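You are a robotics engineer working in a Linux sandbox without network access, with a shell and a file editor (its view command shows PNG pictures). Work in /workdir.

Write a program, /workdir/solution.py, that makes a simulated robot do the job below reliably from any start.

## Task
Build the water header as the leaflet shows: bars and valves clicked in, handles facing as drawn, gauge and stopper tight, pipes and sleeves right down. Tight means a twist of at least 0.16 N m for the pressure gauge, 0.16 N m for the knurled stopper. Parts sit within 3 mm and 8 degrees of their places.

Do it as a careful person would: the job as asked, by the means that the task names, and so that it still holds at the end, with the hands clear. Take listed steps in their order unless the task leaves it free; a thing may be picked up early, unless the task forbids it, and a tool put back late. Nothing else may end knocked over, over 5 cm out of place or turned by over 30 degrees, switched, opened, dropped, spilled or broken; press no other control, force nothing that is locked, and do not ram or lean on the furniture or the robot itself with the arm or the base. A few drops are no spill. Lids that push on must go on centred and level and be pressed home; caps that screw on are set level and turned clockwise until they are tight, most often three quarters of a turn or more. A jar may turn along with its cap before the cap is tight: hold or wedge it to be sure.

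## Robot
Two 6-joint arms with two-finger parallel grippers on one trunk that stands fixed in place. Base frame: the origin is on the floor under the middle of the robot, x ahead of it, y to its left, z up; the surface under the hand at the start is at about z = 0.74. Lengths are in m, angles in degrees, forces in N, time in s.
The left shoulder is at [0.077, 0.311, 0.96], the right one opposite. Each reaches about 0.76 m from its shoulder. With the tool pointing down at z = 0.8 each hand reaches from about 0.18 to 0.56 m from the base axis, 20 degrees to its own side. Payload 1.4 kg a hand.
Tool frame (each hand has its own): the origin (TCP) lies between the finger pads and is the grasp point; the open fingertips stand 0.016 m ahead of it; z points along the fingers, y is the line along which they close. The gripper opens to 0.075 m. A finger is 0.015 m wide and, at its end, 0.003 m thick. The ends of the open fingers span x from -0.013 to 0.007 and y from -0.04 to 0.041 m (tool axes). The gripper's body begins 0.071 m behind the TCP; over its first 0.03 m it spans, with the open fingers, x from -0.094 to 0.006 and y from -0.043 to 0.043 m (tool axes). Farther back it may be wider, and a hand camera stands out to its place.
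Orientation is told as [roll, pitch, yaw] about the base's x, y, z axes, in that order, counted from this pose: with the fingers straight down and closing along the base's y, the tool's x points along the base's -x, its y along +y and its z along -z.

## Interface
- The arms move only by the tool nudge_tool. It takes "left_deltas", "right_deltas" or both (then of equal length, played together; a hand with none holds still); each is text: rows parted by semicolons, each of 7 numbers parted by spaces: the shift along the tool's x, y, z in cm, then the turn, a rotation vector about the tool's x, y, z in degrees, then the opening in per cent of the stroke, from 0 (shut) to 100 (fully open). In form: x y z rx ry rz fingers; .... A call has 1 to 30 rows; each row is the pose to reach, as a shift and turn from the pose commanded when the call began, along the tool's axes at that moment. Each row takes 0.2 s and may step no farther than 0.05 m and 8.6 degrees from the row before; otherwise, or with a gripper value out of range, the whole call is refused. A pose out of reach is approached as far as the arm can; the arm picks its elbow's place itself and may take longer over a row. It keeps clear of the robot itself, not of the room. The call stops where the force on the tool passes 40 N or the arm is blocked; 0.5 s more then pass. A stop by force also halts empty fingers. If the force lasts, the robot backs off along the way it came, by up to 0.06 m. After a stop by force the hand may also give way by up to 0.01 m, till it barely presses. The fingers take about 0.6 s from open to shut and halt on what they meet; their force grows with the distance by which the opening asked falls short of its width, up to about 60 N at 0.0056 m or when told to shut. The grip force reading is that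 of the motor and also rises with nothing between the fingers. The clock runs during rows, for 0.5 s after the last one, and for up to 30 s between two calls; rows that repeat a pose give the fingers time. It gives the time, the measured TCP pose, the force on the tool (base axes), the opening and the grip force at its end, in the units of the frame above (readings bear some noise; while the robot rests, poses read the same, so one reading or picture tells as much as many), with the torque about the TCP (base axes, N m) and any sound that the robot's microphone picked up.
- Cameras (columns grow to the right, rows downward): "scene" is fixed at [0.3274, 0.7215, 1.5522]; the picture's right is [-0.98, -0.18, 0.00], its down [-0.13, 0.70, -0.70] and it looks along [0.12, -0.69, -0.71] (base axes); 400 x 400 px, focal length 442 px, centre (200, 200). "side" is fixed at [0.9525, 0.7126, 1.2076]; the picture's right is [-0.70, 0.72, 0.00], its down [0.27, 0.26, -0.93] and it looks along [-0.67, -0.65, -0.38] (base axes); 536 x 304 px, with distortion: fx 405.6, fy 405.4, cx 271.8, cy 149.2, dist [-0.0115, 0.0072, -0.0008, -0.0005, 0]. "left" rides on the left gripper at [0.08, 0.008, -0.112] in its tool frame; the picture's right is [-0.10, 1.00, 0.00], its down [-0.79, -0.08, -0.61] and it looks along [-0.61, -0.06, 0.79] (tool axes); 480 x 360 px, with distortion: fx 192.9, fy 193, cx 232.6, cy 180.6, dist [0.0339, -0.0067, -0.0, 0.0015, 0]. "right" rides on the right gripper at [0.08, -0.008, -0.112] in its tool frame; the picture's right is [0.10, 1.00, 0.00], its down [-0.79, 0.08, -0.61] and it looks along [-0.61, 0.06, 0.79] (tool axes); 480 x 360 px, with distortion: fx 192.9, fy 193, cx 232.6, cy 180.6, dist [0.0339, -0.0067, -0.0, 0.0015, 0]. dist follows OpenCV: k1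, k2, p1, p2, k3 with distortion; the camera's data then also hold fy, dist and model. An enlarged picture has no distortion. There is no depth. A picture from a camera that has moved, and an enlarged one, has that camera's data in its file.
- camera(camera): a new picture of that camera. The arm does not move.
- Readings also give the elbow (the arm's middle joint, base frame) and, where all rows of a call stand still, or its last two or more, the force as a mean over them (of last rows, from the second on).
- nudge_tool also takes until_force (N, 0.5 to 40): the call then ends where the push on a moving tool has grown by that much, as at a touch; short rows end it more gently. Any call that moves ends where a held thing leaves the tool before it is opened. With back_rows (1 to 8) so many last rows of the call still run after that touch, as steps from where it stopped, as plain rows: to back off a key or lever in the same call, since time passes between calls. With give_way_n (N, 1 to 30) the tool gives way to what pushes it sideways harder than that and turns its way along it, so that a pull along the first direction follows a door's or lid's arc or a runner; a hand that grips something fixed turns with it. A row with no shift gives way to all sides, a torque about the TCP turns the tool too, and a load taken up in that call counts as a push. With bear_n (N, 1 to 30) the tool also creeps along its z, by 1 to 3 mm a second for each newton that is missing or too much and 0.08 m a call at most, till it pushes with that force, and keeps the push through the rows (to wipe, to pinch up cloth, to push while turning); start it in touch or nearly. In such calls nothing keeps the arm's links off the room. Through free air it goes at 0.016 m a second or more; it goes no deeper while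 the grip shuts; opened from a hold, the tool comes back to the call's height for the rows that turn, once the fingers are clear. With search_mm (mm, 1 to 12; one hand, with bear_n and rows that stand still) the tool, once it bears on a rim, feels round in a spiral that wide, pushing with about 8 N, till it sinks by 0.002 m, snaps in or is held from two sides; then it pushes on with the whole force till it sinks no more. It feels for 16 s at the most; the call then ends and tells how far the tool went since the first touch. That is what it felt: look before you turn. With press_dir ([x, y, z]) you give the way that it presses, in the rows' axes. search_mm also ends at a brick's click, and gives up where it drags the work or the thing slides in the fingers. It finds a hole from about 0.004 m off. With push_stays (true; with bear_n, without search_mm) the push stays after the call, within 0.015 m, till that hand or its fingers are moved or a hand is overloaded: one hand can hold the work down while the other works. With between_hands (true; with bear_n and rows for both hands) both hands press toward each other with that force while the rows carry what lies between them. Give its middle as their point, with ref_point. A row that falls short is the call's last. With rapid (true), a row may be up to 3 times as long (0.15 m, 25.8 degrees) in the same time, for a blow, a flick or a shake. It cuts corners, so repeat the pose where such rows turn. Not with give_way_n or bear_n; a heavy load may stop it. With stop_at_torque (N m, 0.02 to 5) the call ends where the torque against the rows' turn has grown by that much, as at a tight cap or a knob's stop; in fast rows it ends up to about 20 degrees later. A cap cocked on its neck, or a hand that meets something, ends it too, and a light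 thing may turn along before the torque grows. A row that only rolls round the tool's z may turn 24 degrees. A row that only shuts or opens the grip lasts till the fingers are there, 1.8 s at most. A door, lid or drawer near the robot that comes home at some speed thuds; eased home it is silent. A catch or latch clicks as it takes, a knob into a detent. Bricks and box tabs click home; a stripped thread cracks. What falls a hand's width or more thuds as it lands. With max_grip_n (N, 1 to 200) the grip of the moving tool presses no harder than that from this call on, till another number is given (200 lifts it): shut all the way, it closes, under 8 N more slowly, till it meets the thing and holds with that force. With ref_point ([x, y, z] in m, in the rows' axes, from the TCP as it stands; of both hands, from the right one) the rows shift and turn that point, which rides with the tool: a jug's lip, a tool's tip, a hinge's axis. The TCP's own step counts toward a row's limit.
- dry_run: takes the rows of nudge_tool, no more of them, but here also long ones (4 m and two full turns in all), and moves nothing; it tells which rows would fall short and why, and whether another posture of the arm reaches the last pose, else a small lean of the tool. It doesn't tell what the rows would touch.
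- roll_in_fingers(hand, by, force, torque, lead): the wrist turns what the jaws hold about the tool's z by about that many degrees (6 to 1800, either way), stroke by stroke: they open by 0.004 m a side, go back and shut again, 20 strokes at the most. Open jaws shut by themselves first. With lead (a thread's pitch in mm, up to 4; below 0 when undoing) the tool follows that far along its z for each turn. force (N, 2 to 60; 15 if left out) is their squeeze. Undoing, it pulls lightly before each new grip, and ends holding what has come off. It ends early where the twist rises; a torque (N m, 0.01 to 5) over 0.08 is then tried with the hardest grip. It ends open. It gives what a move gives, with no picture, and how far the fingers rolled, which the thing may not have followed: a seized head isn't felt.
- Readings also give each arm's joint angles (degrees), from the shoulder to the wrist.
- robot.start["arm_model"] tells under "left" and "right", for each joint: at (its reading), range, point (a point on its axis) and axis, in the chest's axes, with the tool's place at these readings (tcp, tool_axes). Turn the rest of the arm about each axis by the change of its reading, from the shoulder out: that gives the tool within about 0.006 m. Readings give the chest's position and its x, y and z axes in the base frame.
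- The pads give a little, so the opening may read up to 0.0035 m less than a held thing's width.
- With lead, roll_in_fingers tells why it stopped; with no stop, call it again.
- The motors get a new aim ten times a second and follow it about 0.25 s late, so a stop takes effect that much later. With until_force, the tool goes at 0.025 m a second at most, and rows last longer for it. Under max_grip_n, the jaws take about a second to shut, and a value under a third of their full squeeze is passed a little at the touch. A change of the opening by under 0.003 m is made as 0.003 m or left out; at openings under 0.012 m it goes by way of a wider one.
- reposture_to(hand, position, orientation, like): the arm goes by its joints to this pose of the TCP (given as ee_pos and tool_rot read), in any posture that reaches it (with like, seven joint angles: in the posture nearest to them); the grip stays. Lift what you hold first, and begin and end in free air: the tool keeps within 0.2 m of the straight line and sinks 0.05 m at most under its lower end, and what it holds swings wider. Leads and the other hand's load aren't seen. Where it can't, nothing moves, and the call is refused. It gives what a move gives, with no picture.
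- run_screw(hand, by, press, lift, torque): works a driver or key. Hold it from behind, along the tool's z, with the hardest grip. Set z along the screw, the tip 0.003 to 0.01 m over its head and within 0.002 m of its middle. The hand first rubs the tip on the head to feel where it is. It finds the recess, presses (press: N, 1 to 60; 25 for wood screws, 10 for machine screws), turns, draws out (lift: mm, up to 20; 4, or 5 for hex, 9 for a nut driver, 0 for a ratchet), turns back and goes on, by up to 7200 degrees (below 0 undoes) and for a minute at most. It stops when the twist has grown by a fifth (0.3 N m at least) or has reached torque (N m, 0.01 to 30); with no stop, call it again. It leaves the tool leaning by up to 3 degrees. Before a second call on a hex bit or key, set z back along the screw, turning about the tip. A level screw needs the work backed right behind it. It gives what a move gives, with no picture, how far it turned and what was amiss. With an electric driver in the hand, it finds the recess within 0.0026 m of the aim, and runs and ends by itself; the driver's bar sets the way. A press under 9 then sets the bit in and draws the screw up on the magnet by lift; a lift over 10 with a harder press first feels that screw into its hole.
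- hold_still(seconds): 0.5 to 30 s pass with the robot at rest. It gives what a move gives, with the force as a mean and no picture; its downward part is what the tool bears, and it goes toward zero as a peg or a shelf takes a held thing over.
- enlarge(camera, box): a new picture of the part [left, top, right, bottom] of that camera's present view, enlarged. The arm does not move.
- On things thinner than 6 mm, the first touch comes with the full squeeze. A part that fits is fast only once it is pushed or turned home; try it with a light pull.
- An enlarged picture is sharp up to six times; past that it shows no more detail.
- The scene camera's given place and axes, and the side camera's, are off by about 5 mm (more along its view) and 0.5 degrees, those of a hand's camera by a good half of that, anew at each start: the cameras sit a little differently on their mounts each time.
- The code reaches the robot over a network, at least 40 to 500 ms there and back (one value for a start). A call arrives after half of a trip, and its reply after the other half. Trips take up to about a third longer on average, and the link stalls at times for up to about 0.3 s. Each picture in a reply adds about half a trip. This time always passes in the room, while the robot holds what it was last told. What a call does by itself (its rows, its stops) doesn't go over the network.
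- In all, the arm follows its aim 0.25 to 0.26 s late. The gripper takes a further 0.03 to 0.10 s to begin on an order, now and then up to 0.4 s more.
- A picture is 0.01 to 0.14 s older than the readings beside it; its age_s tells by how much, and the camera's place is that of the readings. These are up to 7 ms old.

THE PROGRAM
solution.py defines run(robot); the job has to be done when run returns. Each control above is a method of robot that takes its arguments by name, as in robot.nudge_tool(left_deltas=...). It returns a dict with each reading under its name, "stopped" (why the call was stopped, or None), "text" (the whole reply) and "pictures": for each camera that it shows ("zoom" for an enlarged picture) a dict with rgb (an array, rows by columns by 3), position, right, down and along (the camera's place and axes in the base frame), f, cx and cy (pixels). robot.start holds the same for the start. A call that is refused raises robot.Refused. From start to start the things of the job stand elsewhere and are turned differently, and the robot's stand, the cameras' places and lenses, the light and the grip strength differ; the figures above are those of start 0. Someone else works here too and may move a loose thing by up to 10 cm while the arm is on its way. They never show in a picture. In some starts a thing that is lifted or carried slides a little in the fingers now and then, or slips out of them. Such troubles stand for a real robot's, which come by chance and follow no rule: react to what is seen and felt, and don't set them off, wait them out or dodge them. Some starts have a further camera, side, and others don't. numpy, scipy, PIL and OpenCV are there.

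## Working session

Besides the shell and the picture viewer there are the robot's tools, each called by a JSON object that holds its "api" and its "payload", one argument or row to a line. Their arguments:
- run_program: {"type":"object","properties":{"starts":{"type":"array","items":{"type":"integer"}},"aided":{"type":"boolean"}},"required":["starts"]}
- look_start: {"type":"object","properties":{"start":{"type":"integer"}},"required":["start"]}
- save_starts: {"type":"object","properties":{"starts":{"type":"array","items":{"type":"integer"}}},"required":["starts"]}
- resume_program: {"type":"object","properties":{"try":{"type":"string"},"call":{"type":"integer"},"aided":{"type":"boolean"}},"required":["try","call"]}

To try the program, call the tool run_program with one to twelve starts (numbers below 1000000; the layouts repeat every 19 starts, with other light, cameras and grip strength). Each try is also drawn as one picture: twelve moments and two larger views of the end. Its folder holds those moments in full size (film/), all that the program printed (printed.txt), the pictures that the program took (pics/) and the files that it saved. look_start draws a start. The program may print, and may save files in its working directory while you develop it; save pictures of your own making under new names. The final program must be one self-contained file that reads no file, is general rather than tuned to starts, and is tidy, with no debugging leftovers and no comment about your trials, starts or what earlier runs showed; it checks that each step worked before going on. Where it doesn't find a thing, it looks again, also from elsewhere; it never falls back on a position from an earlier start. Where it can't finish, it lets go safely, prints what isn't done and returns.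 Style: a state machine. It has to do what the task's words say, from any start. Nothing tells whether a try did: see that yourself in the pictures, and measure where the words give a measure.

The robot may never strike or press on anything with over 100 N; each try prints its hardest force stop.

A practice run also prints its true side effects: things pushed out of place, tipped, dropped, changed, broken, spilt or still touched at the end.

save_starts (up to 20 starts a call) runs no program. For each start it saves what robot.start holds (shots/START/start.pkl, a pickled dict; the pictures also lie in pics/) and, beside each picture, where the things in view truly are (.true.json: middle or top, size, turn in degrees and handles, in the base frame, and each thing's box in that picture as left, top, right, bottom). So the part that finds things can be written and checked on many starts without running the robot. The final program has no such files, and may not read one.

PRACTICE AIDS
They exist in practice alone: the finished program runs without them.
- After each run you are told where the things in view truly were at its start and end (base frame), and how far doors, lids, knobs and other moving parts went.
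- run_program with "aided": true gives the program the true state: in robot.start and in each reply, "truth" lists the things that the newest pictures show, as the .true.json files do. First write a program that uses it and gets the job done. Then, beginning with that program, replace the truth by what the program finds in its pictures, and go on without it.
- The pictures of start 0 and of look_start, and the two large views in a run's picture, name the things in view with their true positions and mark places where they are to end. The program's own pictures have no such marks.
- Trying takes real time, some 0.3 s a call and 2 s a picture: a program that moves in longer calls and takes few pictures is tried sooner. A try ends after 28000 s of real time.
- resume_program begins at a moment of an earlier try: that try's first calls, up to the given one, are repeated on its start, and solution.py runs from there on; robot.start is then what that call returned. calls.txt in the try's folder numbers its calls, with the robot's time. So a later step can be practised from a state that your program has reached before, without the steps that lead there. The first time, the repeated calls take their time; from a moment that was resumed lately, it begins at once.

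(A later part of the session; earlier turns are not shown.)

```bash
cd /workdir && cat src/20_arm.py src/25_colours.py src/30_vision.py
```

```text
# ---------------------------------------------------------------- arms

SHOULDER = {"left": np.array([0.06, 0.3, 0.96]), "right": np.array([0.06, -0.3, 0.96])}
LENGTHS, OUTSET, BEND = np.array([0.264, 0.25224, 0.074]), 0.02, np.arctan2(0.06, 0.245)
WRIST_TO_TCP = np.array([0.044, 0, 0.1663])
LOWEST, HIGHEST = np.array([[-148, -88, 22, -88, -88, -118], [148, 118, 175, 88, 88, 118]]) * DEG
DRAG = np.array([0.42, 1.4, 0.8, 0.75, 0.7, 0.68]) * DEG
STIFFNESS = np.array([80.0, 80, 80, 10, 10, 10])
DOWN = np.diag([-1.0, 1, -1])
STROKE = 0.075
CAMERA = {"left": pose([0.08, 0.0078, -0.1115], turn([-0.49637, -0.54774, 1.60173])),
          "right": pose([0.08, -0.0078, -0.1106], turn([-0.53366, -0.48375, 1.41556]))}


def link_slopes(q):
    return np.cumsum(q[..., 1:4], -1) - [0, BEND, 0]


def link_frames(hand, q):
    """Frames of the upper arm, the forearm, the wrist and the tool for joint angles q."""
    swing, slopes = turn(q[..., :1] * Z), link_slopes(q)
    upper, fore, wrist = (swing @ turn(slopes[..., i, None] * Y) for i in range(3))
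    shoulder = SHOULDER[hand] + OUTSET * swing[..., 0]
    elbow = shoulder + LENGTHS[0] * upper[..., 2]
    centre = elbow + LENGTHS[1] * fore[..., 2] + LENGTHS[2] * wrist[..., 2]
    tool = wrist @ turn(q[..., 4:5] * X) @ turn(q[..., 5:] * Z)
    return pose(shoulder, upper), pose(elbow, fore), pose(centre, wrist), pose(centre + tool @ WRIST_TO_TCP, tool)


def tool_frame(hand, q):
    return link_frames(hand, q)[3]


def joint_angles(hand, frames):
    """Joint angles for tool frames; a frame out of reach gets a straight elbow, which is past its limit."""
    axes = frames[..., :3, :3]
    centre = frames[..., :3, 3] - axes @ WRIST_TO_TCP - SHOULDER[hand]
    swing = np.arctan2(centre[..., 1], centre[..., 0])
    axes = turn(-swing[..., None] * Z) @ axes
    pitch = np.arctan2(axes[..., 0, 2], axes[..., 2, 2]) % (2 * np.pi)
    out = norm(centre[..., :2]) - OUTSET - LENGTHS[2] * np.sin(pitch)
    up = centre[..., 2] - LENGTHS[2] * np.cos(pitch)
    upper, fore = LENGTHS[:2]
    elbow = np.arccos(np.clip((out ** 2 + up ** 2 - upper ** 2 - fore ** 2) / (2 * upper * fore), -1, 1))
    lift = np.arctan2(out, up) - np.arctan2(fore * np.sin(elbow), upper + fore * np.cos(elbow))
    return np.stack([swing, lift, elbow + BEND, pitch - lift - elbow - BEND,
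                     np.arcsin(np.clip(-axes[..., 1, 2], -1, 1)), np.arctan2(axes[..., 1, 0], axes[..., 1, 1])], -1)


def slack(q):
    """How far the joints are from their nearest limit."""
    return np.minimum(q - LOWEST, HIGHEST - q).min(-1)


def leaning(place, azimuth, tilt):
    """A tool frame whose fingers lean from straight down by tilt, towards an azimuth."""
    return pose(place, turn(np.multiply.outer(azimuth, Z)) @ turn(np.multiply.outer(-tilt, Y)) @ DOWN)


class Calibration:
    """A Kalman filter for how the true hand differs from the motors' readings.

    Its state: a twist of the arm's base; the joints' offsets, slopes and play; the links' sag;
    a twist at the tool, and a second one there that fades as the arm moves on.
    """

    SPREAD = np.r_[np.array([8, 8, 2]) * MM, [0.3 * DEG] * 3, [2 * DEG] * 6, [0.5 * DEG] * 9, [0.06 * DEG] * 6,
                   [1.5 * MM] * 3, [0.3 * DEG] * 3, [1.4 * MM] * 3, [0.3 * DEG] * 3]
    MIDDLE = np.array([0, 30, 80, 30, 0, 0]) * DEG

    def __init__(self, hand):
        self.hand, self.state, self.cov = hand, 0 * self.SPREAD, np.diag(self.SPREAD ** 2)
        self.state[21], self.flank = 0.04 * DEG, np.zeros(6)
        tips = self.slope(self.MIDDLE + [0, 0, 0, 40 * DEG, 0, 0], np.zeros(3))[:3]
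        self.cov -= self.cov @ tips.T @ np.linalg.solve(tips @ self.cov @ tips.T + (7 * MM) ** 2 * np.eye(3), tips @ self.cov)

    def errors(self, q, state):
        out = state[..., 6:12] + state[..., 12:18] * (q - self.MIDDLE) - state[..., 21:27] * self.flank
        out[..., 1:4] += state[..., 18:21] * (np.sin(link_slopes(q)) - 0.5)
        return out

    def ends(self, state):
        return twist_about(state[..., :6], SHOULDER[self.hand]), twist_pose(state[..., 27:33] + state[..., 33:])

    def frame(self, q, state=None):
        state = self.state if state is None else state
        base, tool = self.ends(state)
        return base @ tool_frame(self.hand, q + self.errors(q, state)) @ tool

    def joints(self, frames):
        """The readings at which the hand truly is at these frames."""
        base, tool = self.ends(self.state)
        true = joint_angles(self.hand, inverse(base) @ frames @ inverse(tool))
        q = true - self.errors(true - self.state[6:12], self.state)
        q[..., 2] = np.where(true[..., 2] < BEND + 6 * DEG, 0, q[..., 2])
        return q

    def slope(self, q, point=PALM.middle):
        """How the hand's turn and a point on it change with the state."""
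        moved = self.frame(q, self.state + 1e-5 * np.eye(len(self.state)))
        out = difference(moved, self.frame(q)).T / 1e-5
        out[:3] += np.cross(out[3:].T, self.frame(q)[:3, :3] @ point).T
        return out

    def doubt(self, q):
        slope = self.slope(q)
        return slope @ self.cov @ slope.T

    def advance(self, step):
        """Follows a step of the joints."""
        self.flank = np.clip(self.flank + step / (0.08 * DEG), -1, 1)
        keep = np.r_[np.ones(33), [np.exp(-abs(step).max() / (25 * DEG))] * 6]
        self.state = self.state * keep
        self.cov = self.cov * np.outer(keep, keep) + np.diag((1 - keep ** 2) * self.SPREAD ** 2)

    def loosen(self, share):
        self.cov[33:, 33:] += np.diag((share * self.SPREAD[33:]) ** 2)

    def learn(self, q, twist, cov):
        """Takes in a fit that moved the palm by a twist and left this covariance."""
        before = self.doubt(q)
        gain = self.cov @ self.slope(q).T @ np.linalg.inv(before)
        self.state = self.state + gain @ twist
        self.cov = self.cov - 0.97 * gain @ (before - cov) @ gain.T


def probe_points():
    """Rows of point and radius that stand for the palm, and for the links in their own frames."""
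    palm = PALM.solids[0].skin(11 * MM)
    motor = [(-0.044, 0, z, 0.036) for z in (-0.105, -0.135, -0.165)]
    bracket = [(x, 0, -0.122, 0.014) for x in (0, 0.02, 0.04, 0.06)] + [(0.085, 0, -0.123, 0.024)]
    links = [[(0, 0, z, 0.045) for z in np.linspace(0.1, 0.26, 3)], [(0, 0, z, 0.045) for z in np.linspace(0, 0.25, 6)],
             [(-0.04, 0, 0, 0.04), (-0.07, 0, 0, 0.04), (-0.04, 0, -0.05, 0.04)]]
    return [np.array(rows) for rows in links] + [np.vstack([np.c_[palm, [4 * MM] * len(palm)], motor, bracket])]


def finger_points():
    tip, rest = (np.vstack([s.skin(step * MM) for s in solids])
                 for solids, step in ((FINGERS[1].solids[:1], 5), (FINGERS[1].solids[1:], 10)))
    points = np.vstack([tip, rest])
    return np.c_[points, np.clip(-0.05 * points[:, 2], 0, 3 * MM)]


PROBES, FINGER_PROBES = probe_points(), finger_points()


class Arm:
    """One arm: its readings, the pose last commanded, and where its hand truly is."""

    def __init__(self, hand, reply):
        self.hand, self.model, self.camera = hand, Calibration(hand), CAMERA[hand]
        self.palm = Body("palm", PALM, pose(), doubt(1, 1, 1, 1))
        self.fingers = [Body("finger", FINGERS[side], pose(), holder=self.palm) for side in (-1, 1)]
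        self.limbs = [Body("limb", shape, pose()) for shape in LINKS + [WRIST_MOTOR, CAMERA_BOX]]
        self.held, self.grasp, self.weight, self.q = None, None, 0.0, None
        self.lag, self.way = np.array([-DRAG, DRAG]), np.zeros(6)
        self.read(reply)
        self.sent, self.astray, self.opening = self.reading, True, self.width

    @property
    def frame(self):
        return self.palm.frame

    @property
    def bodies(self):
        return [self.palm] + self.fingers + self.limbs

    def read(self, reply):
        axes = Rotation.from_euler("xyz", reply[self.hand + "_tool_rot"], degrees=True).as_matrix() @ DOWN
        self.width, self.force = reply[self.hand + "_gripper_width"], np.array(reply[self.hand + "_ft_force"])
        self.take(pose(reply[self.hand + "_ee_pos"], axes))

    def take(self, reading):
        q = joint_angles(self.hand, reading)
        if self.q is not None:
            self.model.advance(q - self.q)
        self.reading, self.q = reading, q
        self.arrange(self.model.frame(q))

    def arrange(self, frame):
        """Puts the hand at a frame, with all that rides on it."""
        self.palm.frame = frame
        gap = self.width + (2 * MM if self.held else 0)
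        for side, finger in zip((-1, 1), self.fingers):
            finger.frame = frame @ pose(side * gap / 2 * Y)
        for limb, place in zip(self.limbs, link_frames(self.hand, joint_angles(self.hand, frame))):
            limb.frame = place
        if self.held:
            self.held.put(frame @ inverse(self.grasp))

    def hold(self, part):
        self.held, part.holder, self.grasp = part, self.palm, inverse(part.frame) @ self.frame

    def let_go(self):
        if self.held:
            self.held.holder = None
        self.held = None

    def probes(self, frames, opening, load=None):
        """Points and radii that stand for the arm at these tool frames, with a load given in tool axes."""
        fingers = [np.c_[(FINGER_PROBES[:, :3] + opening / 2 * Y) * [1, side, 1], FINGER_PROBES[:, 3]] for side in (-1, 1)]
        hand = np.vstack([PROBES[3]] + fingers + ([] if load is None else [np.c_[load, 0 * load[:, 0]]]))
        groups = zip(link_frames(self.hand, joint_angles(self.hand, frames))[:3] + (frames,), PROBES[:3] + [hand])
        points, radii = zip(*((carry(frame, rows[:, :3]), rows[:, 3]) for frame, rows in groups))
        return np.concatenate(points, -2), np.concatenate(radii)

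    def load(self):
        return carry(inverse(self.grasp), self.held.shape.skin(8 * MM)) if self.held else None

    def levers(self, q, point):
        """How far a point, given in tool axes, moves for each joint's turn."""
        q = q[..., None, :]
        return (carry(self.model.frame(q + 1e-5 * np.eye(6)), point) - carry(self.model.frame(q), point)) / 1e-5

    def strain(self, q, force, point):
        """How far the soft joints' aims must lie beyond them for the hand to push with a force at a point."""
        return self.levers(q, point) @ force / STIFFNESS

    def droop(self, q):
        """The strain that bears the load's weight."""
        if not self.held:
            return 0 * q
        return self.strain(q, self.weight * Z, carry(inverse(self.grasp), self.held.shape.centroid))

    def aims(self, path):
        """Joint aims that make the dragging joints follow a path of readings."""
        way, out, last = np.zeros(6), [], self.q
        for q in path:
            moving = abs(q - last) > 0.06 * DEG
            way, last = np.where(moving, np.sign(q - last), way), np.where(moving, q, last)
            out.append(q + self.lag.mean(0) + way * (self.lag[1] - self.lag[0]) / 2)
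        self.way = way
        return np.array(out) + self.droop(path)

    def learn_lag(self, aim, start):
        """After a free move: keeps how far each joint that moved has stayed behind its aim."""
        lag = aim - self.q - self.droop(self.q)
        for joint in np.nonzero((self.q - start) * self.way > 0.25 * DEG)[0]:
            way, drag = self.way[joint], DRAG[joint]
            side = int(way > 0)
            seen = np.clip(lag[joint], way * drag - 0.7 * drag, way * drag + 0.7 * drag)
            self.lag[side, joint] += 0.7 * (seen - self.lag[side, joint])

    def rows(self, poses):
        """The text of rows for commanded poses."""
        steps = inverse(self.sent) @ poses
        numbers = np.c_[100 * steps[:, :3, 3], turn_vector(steps[:, :3, :3]) / DEG,
                        np.full(len(steps), np.clip(100 * self.opening / STROKE, 0, 100))]
        return ";".join(" ".join("%.3f" % n for n in row) for row in numbers)

    def paced(self, poses):
        """The same poses, with more put between wherever a step is too long for a row."""
        out, last = [], self.sent
        for frame in poses:
            step = difference(frame, last)
            count = int(max(norm(step[:3]) / 0.048, norm(step[3:]) / (8.2 * DEG))) + 1
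            out.extend(blend(last, frame, np.arange(1, count + 1) / count))
            last = frame
        return np.array(out)


# ---------------------------------------------------------------- colours

COLOUR_LOW, COLOUR_STEP, COLOUR_CELLS = np.array([-0.9, -1.9, 2.2]), np.array([0.03, 0.04, 0.2]), (90, 78, 19)
LIKENESS = np.ones((np.prod(COLOUR_CELLS), 10), np.float32)


# ---------------------------------------------------------------- pictures

def colour_features(rgb):
    """Redness, blueness and brightness on log scales."""
    logs = np.log(np.maximum(rgb, 0) + np.float32(8))
    return np.stack([logs[..., 0] - logs[..., 1], logs[..., 2] - logs[..., 1], logs.mean(-1)], -1)


class View:
    """A picture without distortion, and the pose of the camera on its mount."""

    def __init__(self, picture, mount=None):
        self.f, self.centre = picture["f"], np.array([picture["cx"], picture["cy"]]) - 0.5
        self.rgb = np.asarray(picture["rgb"], np.float32)
        self.size = np.array(self.rgb.shape[1::-1])
        if "dist" in picture:
            lens, ideal = (np.array([[self.f, 0, self.centre[0]], [0, fy, self.centre[1]], [0, 0, 1]])
                           for fy in (picture["fy"], self.f))
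            maps = cv2.initUndistortRectifyMap(lens, np.array(picture["dist"], float), None, ideal,
                                               tuple(self.size), cv2.CV_32FC1)
            self.rgb = cv2.remap(self.rgb, *maps, cv2.INTER_CUBIC, borderMode=cv2.BORDER_REPLICATE)
        self.frame = pose(picture["position"], nearest_turn(np.c_[picture["right"], picture["down"], picture["along"]]))
        self.mount, self.tint, self.blurred = mount, np.zeros(3), {}

    @property
    def eye(self):
        return self.frame[:3, 3]

    def project(self, points):
        local = (points - self.eye) @ self.frame[:3, :3]
        depth = np.maximum(local[..., 2], 1e-4)
        return local[..., :2] * (self.f / depth)[..., None] + self.centre, depth

    def rays(self, pixels):
        flat = (pixels - self.centre) / self.f
        return unit(np.concatenate([flat, np.ones_like(flat[..., :1])], -1)) @ self.frame[:3, :3].T

    def holds(self, pixels, margin=3):
        return ((pixels > margin) & (pixels < self.size - 1 - margin)).all(-1)

    def box_round(self, points):
        """A box of the picture's proportions that holds some points, or None if they aren't in view."""
        pixels = self.project(np.asarray(points))[0]
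        if not self.holds(pixels.mean(0), 10):
            return None
        low, high = pixels.min(0) - 8, pixels.max(0) + 8
        half = self.size / 2 * np.clip(((high - low) / self.size).max(), 1 / 5, 0.7)
        middle = np.clip((low + high) / 2, half + 1, self.size - half - 1)
        return [int(n) for n in np.r_[middle - half, middle + half]]

    def sample(self, pixels, blur):
        blur = round(2 * blur) / 2 + 0.2
        if blur not in self.blurred:
            self.blurred[blur] = cv2.GaussianBlur(self.rgb, (0, 0), blur)
        return cv2.remap(self.blurred[blur], pixels.astype(np.float32), None, cv2.INTER_LINEAR,
                         borderMode=cv2.BORDER_REPLICATE)

    def likeness(self, rgb):
        """For each colour, its row in the table LIKENESS."""
        cells = (colour_features(rgb) - self.tint - COLOUR_LOW) / COLOUR_STEP + 0.5
        return np.ravel_multi_index(tuple(np.moveaxis(cells.astype(int), -1, 0)), COLOUR_CELLS, mode="clip")


def nearest_turn(matrix):
    u, _, v = np.linalg.svd(matrix)
    return u @ v


class Outline:
    """The edges that a scene should show in a view, and the evidence across each of them."""

    STEPS = 14

    def __init__(self, view, scene, wanted):
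        self.view, self.scene = view, scene
        rows = [np.zeros((0, 8))]
        pixels, depth = view.project(scene.centre)
        shown = view.holds(pixels, -(2 * view.f * scene.reach / depth)[:, None])
        for i in np.nonzero(shown & (scene.crisp > 0) & wanted[scene.owner])[0]:
            rows.append(self.candidates(i))
        rows = np.vstack(rows)
        pixels, depth = view.project(rows[:, :3])
        along = (view.project(rows[:, :3] + 1e-4 * rows[:, 3:6])[0] - pixels) * (depth / view.f / 1e-4)[:, None]
        keep = view.holds(pixels, 4) & (depth > 0.04) & (norm(along) > 0.3)
        rows, pixels, depth, along = rows[keep], pixels[keep], depth[keep], along[keep]
        solid, scale = rows[:, 6].astype(int), view.f / depth
        across = unit(along) @ [[0, 1], [-1, 0]]
        side = np.maximum(1.0, 0.6 * MM * scale)
        one, two = (scene.cast(view.eye, view.rays(pixels + s * side[:, None] * across)) for s in (-1, 1))
        front = norm(rows[:, :3] - view.eye) - 2 * MM - 3 * side / scale
        keep = (one[1] == solid) | (two[1] == solid)
        for hit in (one, two):
            keep &= (hit[1] == solid) | (hit[0] > front)
        step = abs(one[0] - two[0]) > 4 * MM + 6 * side / scale
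        keep &= (one[2] != two[2]) | step | ((one[3] * two[3]).sum(1) < 0.7)
        self.points, self.pixels, self.across = rows[keep, :3], pixels[keep], across[keep]
        self.solid, self.scale, self.owner = solid[keep], scale[keep], scene.owner[solid[keep]]
        self.materials = np.c_[one[2], two[2]][keep]
        self.own = np.c_[one[1] == solid, two[1] == solid][keep]
        self.plain = self.materials[:, 0] == self.materials[:, 1]
        self.length = (rows[:, 7] * np.minimum(norm(along), 1))[keep] * scene.crisp[self.solid]
        self.length *= np.where(self.plain, 0.35, 1)
        slope = ((self.pixels - view.centre) * self.across).sum(1) / view.f
        self.pull = (np.c_[self.across, -slope] * self.scale[:, None]) @ view.frame[:3, :3].T

    def candidates(self, i):
        """Rows of point, direction, solid and length for the edges of a solid that face the camera."""
        solid, frame = self.scene.solids[i], self.scene.frame[i]
        eye = (self.view.eye - frame[:3, 3]) @ frame[:3, :3]
        stride = int(np.clip(max(3.5 * norm(eye) / self.view.f, solid.reach / 25) / MM, 2, 9))
        edges = solid.edges[stride // 2::stride]
        sight = eye - edges[:, :3]
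        edges = edges[((sight * edges[:, 6:9]).sum(1) > 0) | ((sight * edges[:, 9:]).sum(1) > 0), :6]
        if 0 < solid.radius < norm(eye[:2]):
            count = int(2 * solid.half[2] / (stride * MM))
            levels = np.outer((np.arange(count) - (count - 1) / 2) * stride * MM, Z)
            for sign in (-1, 1):
                angle = np.arctan2(eye[1], eye[0]) + sign * np.arccos(solid.radius / norm(eye[:2]))
                line = levels + solid.radius * np.array([np.cos(angle), np.sin(angle), 0])
                edges = np.vstack([edges, np.c_[line, np.tile(Z, (count, 1))]])
        return np.c_[carry(frame, edges[:, :3]), edges[:, 3:] @ frame[:3, :3].T,
                     np.tile([i, stride * MM], (len(edges), 1))]

    def measure(self, reach):
        """Looks for edges up to reach (pixels, for each point) to both sides."""
        view, n = self.view, self.STEPS
        self.step = np.clip(reach / (n - 4), np.maximum(0.6, 0.2 * MM * self.scale), None)
        self.evidence = self.offsets = np.zeros((len(self.points), 2 * n - 5))
        if not len(self.points):
            return
        line = self.pixels[:, None] + (np.arange(-n, n + 1) * self.step[:, None])[..., None] * self.across[:, None]
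        aside = (self.across @ [[0, 1], [-1, 0]] * np.maximum(1.2, 0.6 * MM * self.scale)[:, None])[:, None]
        lanes = [view.sample(line + s * aside, 0.45 * np.median(self.step) + 0.2) for s in (-1, 0, 1)]
        colours = sum(lanes) / 3
        level = colours[:, 1:-1].mean(-1) + 25
        slope = norm(colours[:, 2:] - colours[:, :-2])
        drift = norm(lanes[2] - lanes[0])[:, 1:-1] * (self.step[:, None] / norm(aside))
        left, middle, right = slope[:, 1:-3], slope[:, 2:-2], slope[:, 3:-1]
        contrast = (np.maximum(slope - 1.2 * drift, 0) / level)[:, 2:-2]
        peak = (middle >= left) & (middle > right)
        cells = view.likeness(colours)
        before, after = cells[:, :-6], cells[:, 6:]
        first, second = self.materials[:, :1], self.materials[:, 1:]
        floor = np.where(self.own, 0.15, 0.5)
        fits = (np.maximum(LIKENESS[before, first], floor[:, :1]) * np.maximum(LIKENESS[after, second], floor[:, 1:]))
        spills = np.maximum(LIKENESS[after, first] - LIKENESS[after, second],
                            LIKENESS[before, second] - LIKENESS[before, first])
        self.evidence = peak * contrast ** 2 / (contrast ** 2 + 0.07 ** 2) * fits * (1 - 0.7 * np.clip(spills, 0, 1))
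        fine = np.clip((left - right) / (2 * (left - 2 * middle + right) - 1e-6), -0.5, 0.5)
        self.offsets = (np.arange(3 - n, n - 2) + fine) * self.step[:, None]

    def match(self, shift, width):
        """For edges shifted by so many pixels: where their evidence lies, and how much there is."""
        weights = self.evidence * np.exp(-0.5 * ((self.offsets - shift[:, None]) / width[:, None]) ** 2)
        sharp = weights ** 2
        best = weights.max(1, initial=0)
        return (sharp * self.offsets).sum(1) / (sharp.sum(1) + 1e-12), best * 1.25 / (best + 0.25)

    def profile(self, width):
        """Evidence as a function of the shift in steps, widened for a coarse search."""
        n = self.evidence.shape[1]
        kernel = np.exp(-0.5 * ((np.arange(-2, n + 2)[:, None] - np.arange(n)) / width) ** 2)
        kernel[[0, -1]] = 0
        return (self.evidence[:, None] * kernel).max(2, initial=0) * self.length[:, None]


class Fit:
    """Moves the camera mounts and the bodies, as far as their covariances allow, onto the edges seen."""

    def __init__(self, views, bodies, wanted=None):
        self.views, self.bodies = views, bodies
        self.wanted = np.array([wanted is None or b in wanted for b in bodies])
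        nodes = [v.mount for v in views] + [b for b, w in zip(bodies, self.wanted) if w and self.in_sight(b)]
        self.nodes = [n for n in dict.fromkeys(nodes) if n is not None and n.cov is not None]
        self.slots = {n: slice(6 * i, 6 * i + 6) for i, n in enumerate(self.nodes)}
        self.prior = np.zeros((6 * len(self.nodes),) * 2)
        for node, slot in self.slots.items():
            self.prior[slot, slot] = np.linalg.inv(node.cov)
        self.moved = np.zeros(len(self.prior))
        self.cov = np.linalg.inv(self.prior)

    def in_sight(self, body):
        for view in self.views:
            pixel, depth = view.project(body.middle)
            if view.holds(pixel, -1.5 * view.f * body.shape.size / depth):
                return True
        return False

    def run(self, searches=1, rounds=2):
        for i in range(searches):
            self.observe(self.cov * 0.2 ** i, 2.6)
            self.apply(self.settle(self.search(0.45 ** i), (1.6, 1.2)))
        for i in range(rounds):
            self.observe(self.cov, 0)
            self.apply(self.settle(0 * self.moved, (3, 2, 1.5, 1.5) if i == 0 else (2, 1.5, 1.3)))
        return self

    def commit(self):
        """Keeps what was learnt as the bodies' new covariances."""
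        for node, slot in self.slots.items():
            node.cov = self.posterior[slot, slot] + 0.02 * (node.cov - self.posterior[slot, slot])
        return self

    def observe(self, cov, sigmas):
        scene = Scene(self.bodies)
        self.outlines = [Outline(view, scene, self.wanted) for view in self.views]
        self.slopes = [self.slope(outline) for outline in self.outlines]
        for outline, slope in zip(self.outlines, self.slopes):
            outline.measure(sigmas * np.sqrt(np.maximum((slope @ cov * slope).sum(1), 0)))

    def slope(self, outline):
        """How far each edge point moves across itself for each twist of each node."""
        out = np.zeros((len(outline.points), len(self.moved)))
        for node, slot in self.slots.items():
            rides = np.array([b is node or b.holder is node for b in self.bodies], float)
            sign = (rides - (outline.view.mount is node))[outline.owner]
            rows = np.nonzero(sign)[0]
            pull = outline.pull[rows] * sign[rows, None]
            out[rows, slot] = np.c_[pull, np.cross(outline.points[rows] - node.middle, pull)]
        return out

    def search(self, spread):
        """A random search, node by node, for the twists with the most evidence."""
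        slope = np.vstack([s / o.step[:, None] for s, o in zip(self.slopes, self.outlines)]).astype(np.float32)
        profiles = [np.vstack([o.profile(width) for o in self.outlines]) for width in (2.0, 1.0)]
        twist, last = 0 * self.moved, profiles[0].shape[1] - 1
        for node, slot in self.slots.items():
            rows = np.nonzero(slope[:, slot].any(1))[0]
            stride = 1 + len(rows) // 500
            rows = rows[::stride]
            base = slope[rows] @ twist + last / 2 + 0.5
            root, best = np.linalg.cholesky(node.cov) * spread, np.zeros((1, 6))
            for size, count, profile in ((1.1, 700, 0), (0.4, 300, 0), (0.2, 200, 1), (0.1, 200, 1)):
                tries = np.vstack([best, best[RNG.integers(len(best), size=count)]
                                   + size * RNG.normal(size=(count, 6)) @ root.T])
                cells = np.clip(base + tries.astype(np.float32) @ slope[rows, slot].T, 0, last).astype(int)
                gain = profiles[profile][rows, cells].sum(1) * stride / (4 * MM)
                total = tries + self.moved[slot]
                best = tries[np.argsort(0.3 * (total @ self.prior[slot, slot] * total).sum(1) - gain)[:8]]
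            twist[slot] = best[0]
        return twist

    def settle(self, twist, widths):
        for width in widths:
            matrix, vector = self.prior.copy(), -self.prior @ self.moved
            found, length = np.zeros((2, len(self.bodies)))
            for outline, slope in zip(self.outlines, self.slopes):
                offset, share = outline.match(slope @ twist, width * outline.step + 0.15 * MM * outline.scale)
                noise = (0.4 * outline.step) ** 2 + 0.3 ** 2 + (0.2 * MM * outline.scale) ** 2
                outline.offset, outline.share = offset, share
                outline.weight = share * outline.length / (8 * MM) / noise
                matrix += slope.T * outline.weight @ slope
                vector += slope.T @ (outline.weight * offset)
                found += np.bincount(outline.owner, share * outline.length, len(found))
                length += np.bincount(outline.owner, outline.length, len(found))
            twist = np.linalg.solve(matrix, vector)
        self.posterior = np.linalg.inv(matrix)
        for i in np.nonzero(self.wanted)[0]:
            self.bodies[i].seen, self.bodies[i].support = length[i], found[i] / (length[i] + 1e-9)
        return twist

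    def apply(self, twist):
        self.moved += twist
        for node, slot in reversed(self.slots.items()):
            motion = twist_about(twist[slot], node.middle)
            riders = [b for b in self.bodies if b.holder is node] + [v for v in self.views if v.mount is node]
            for thing in [node] + riders:
                thing.frame = motion @ thing.frame
```

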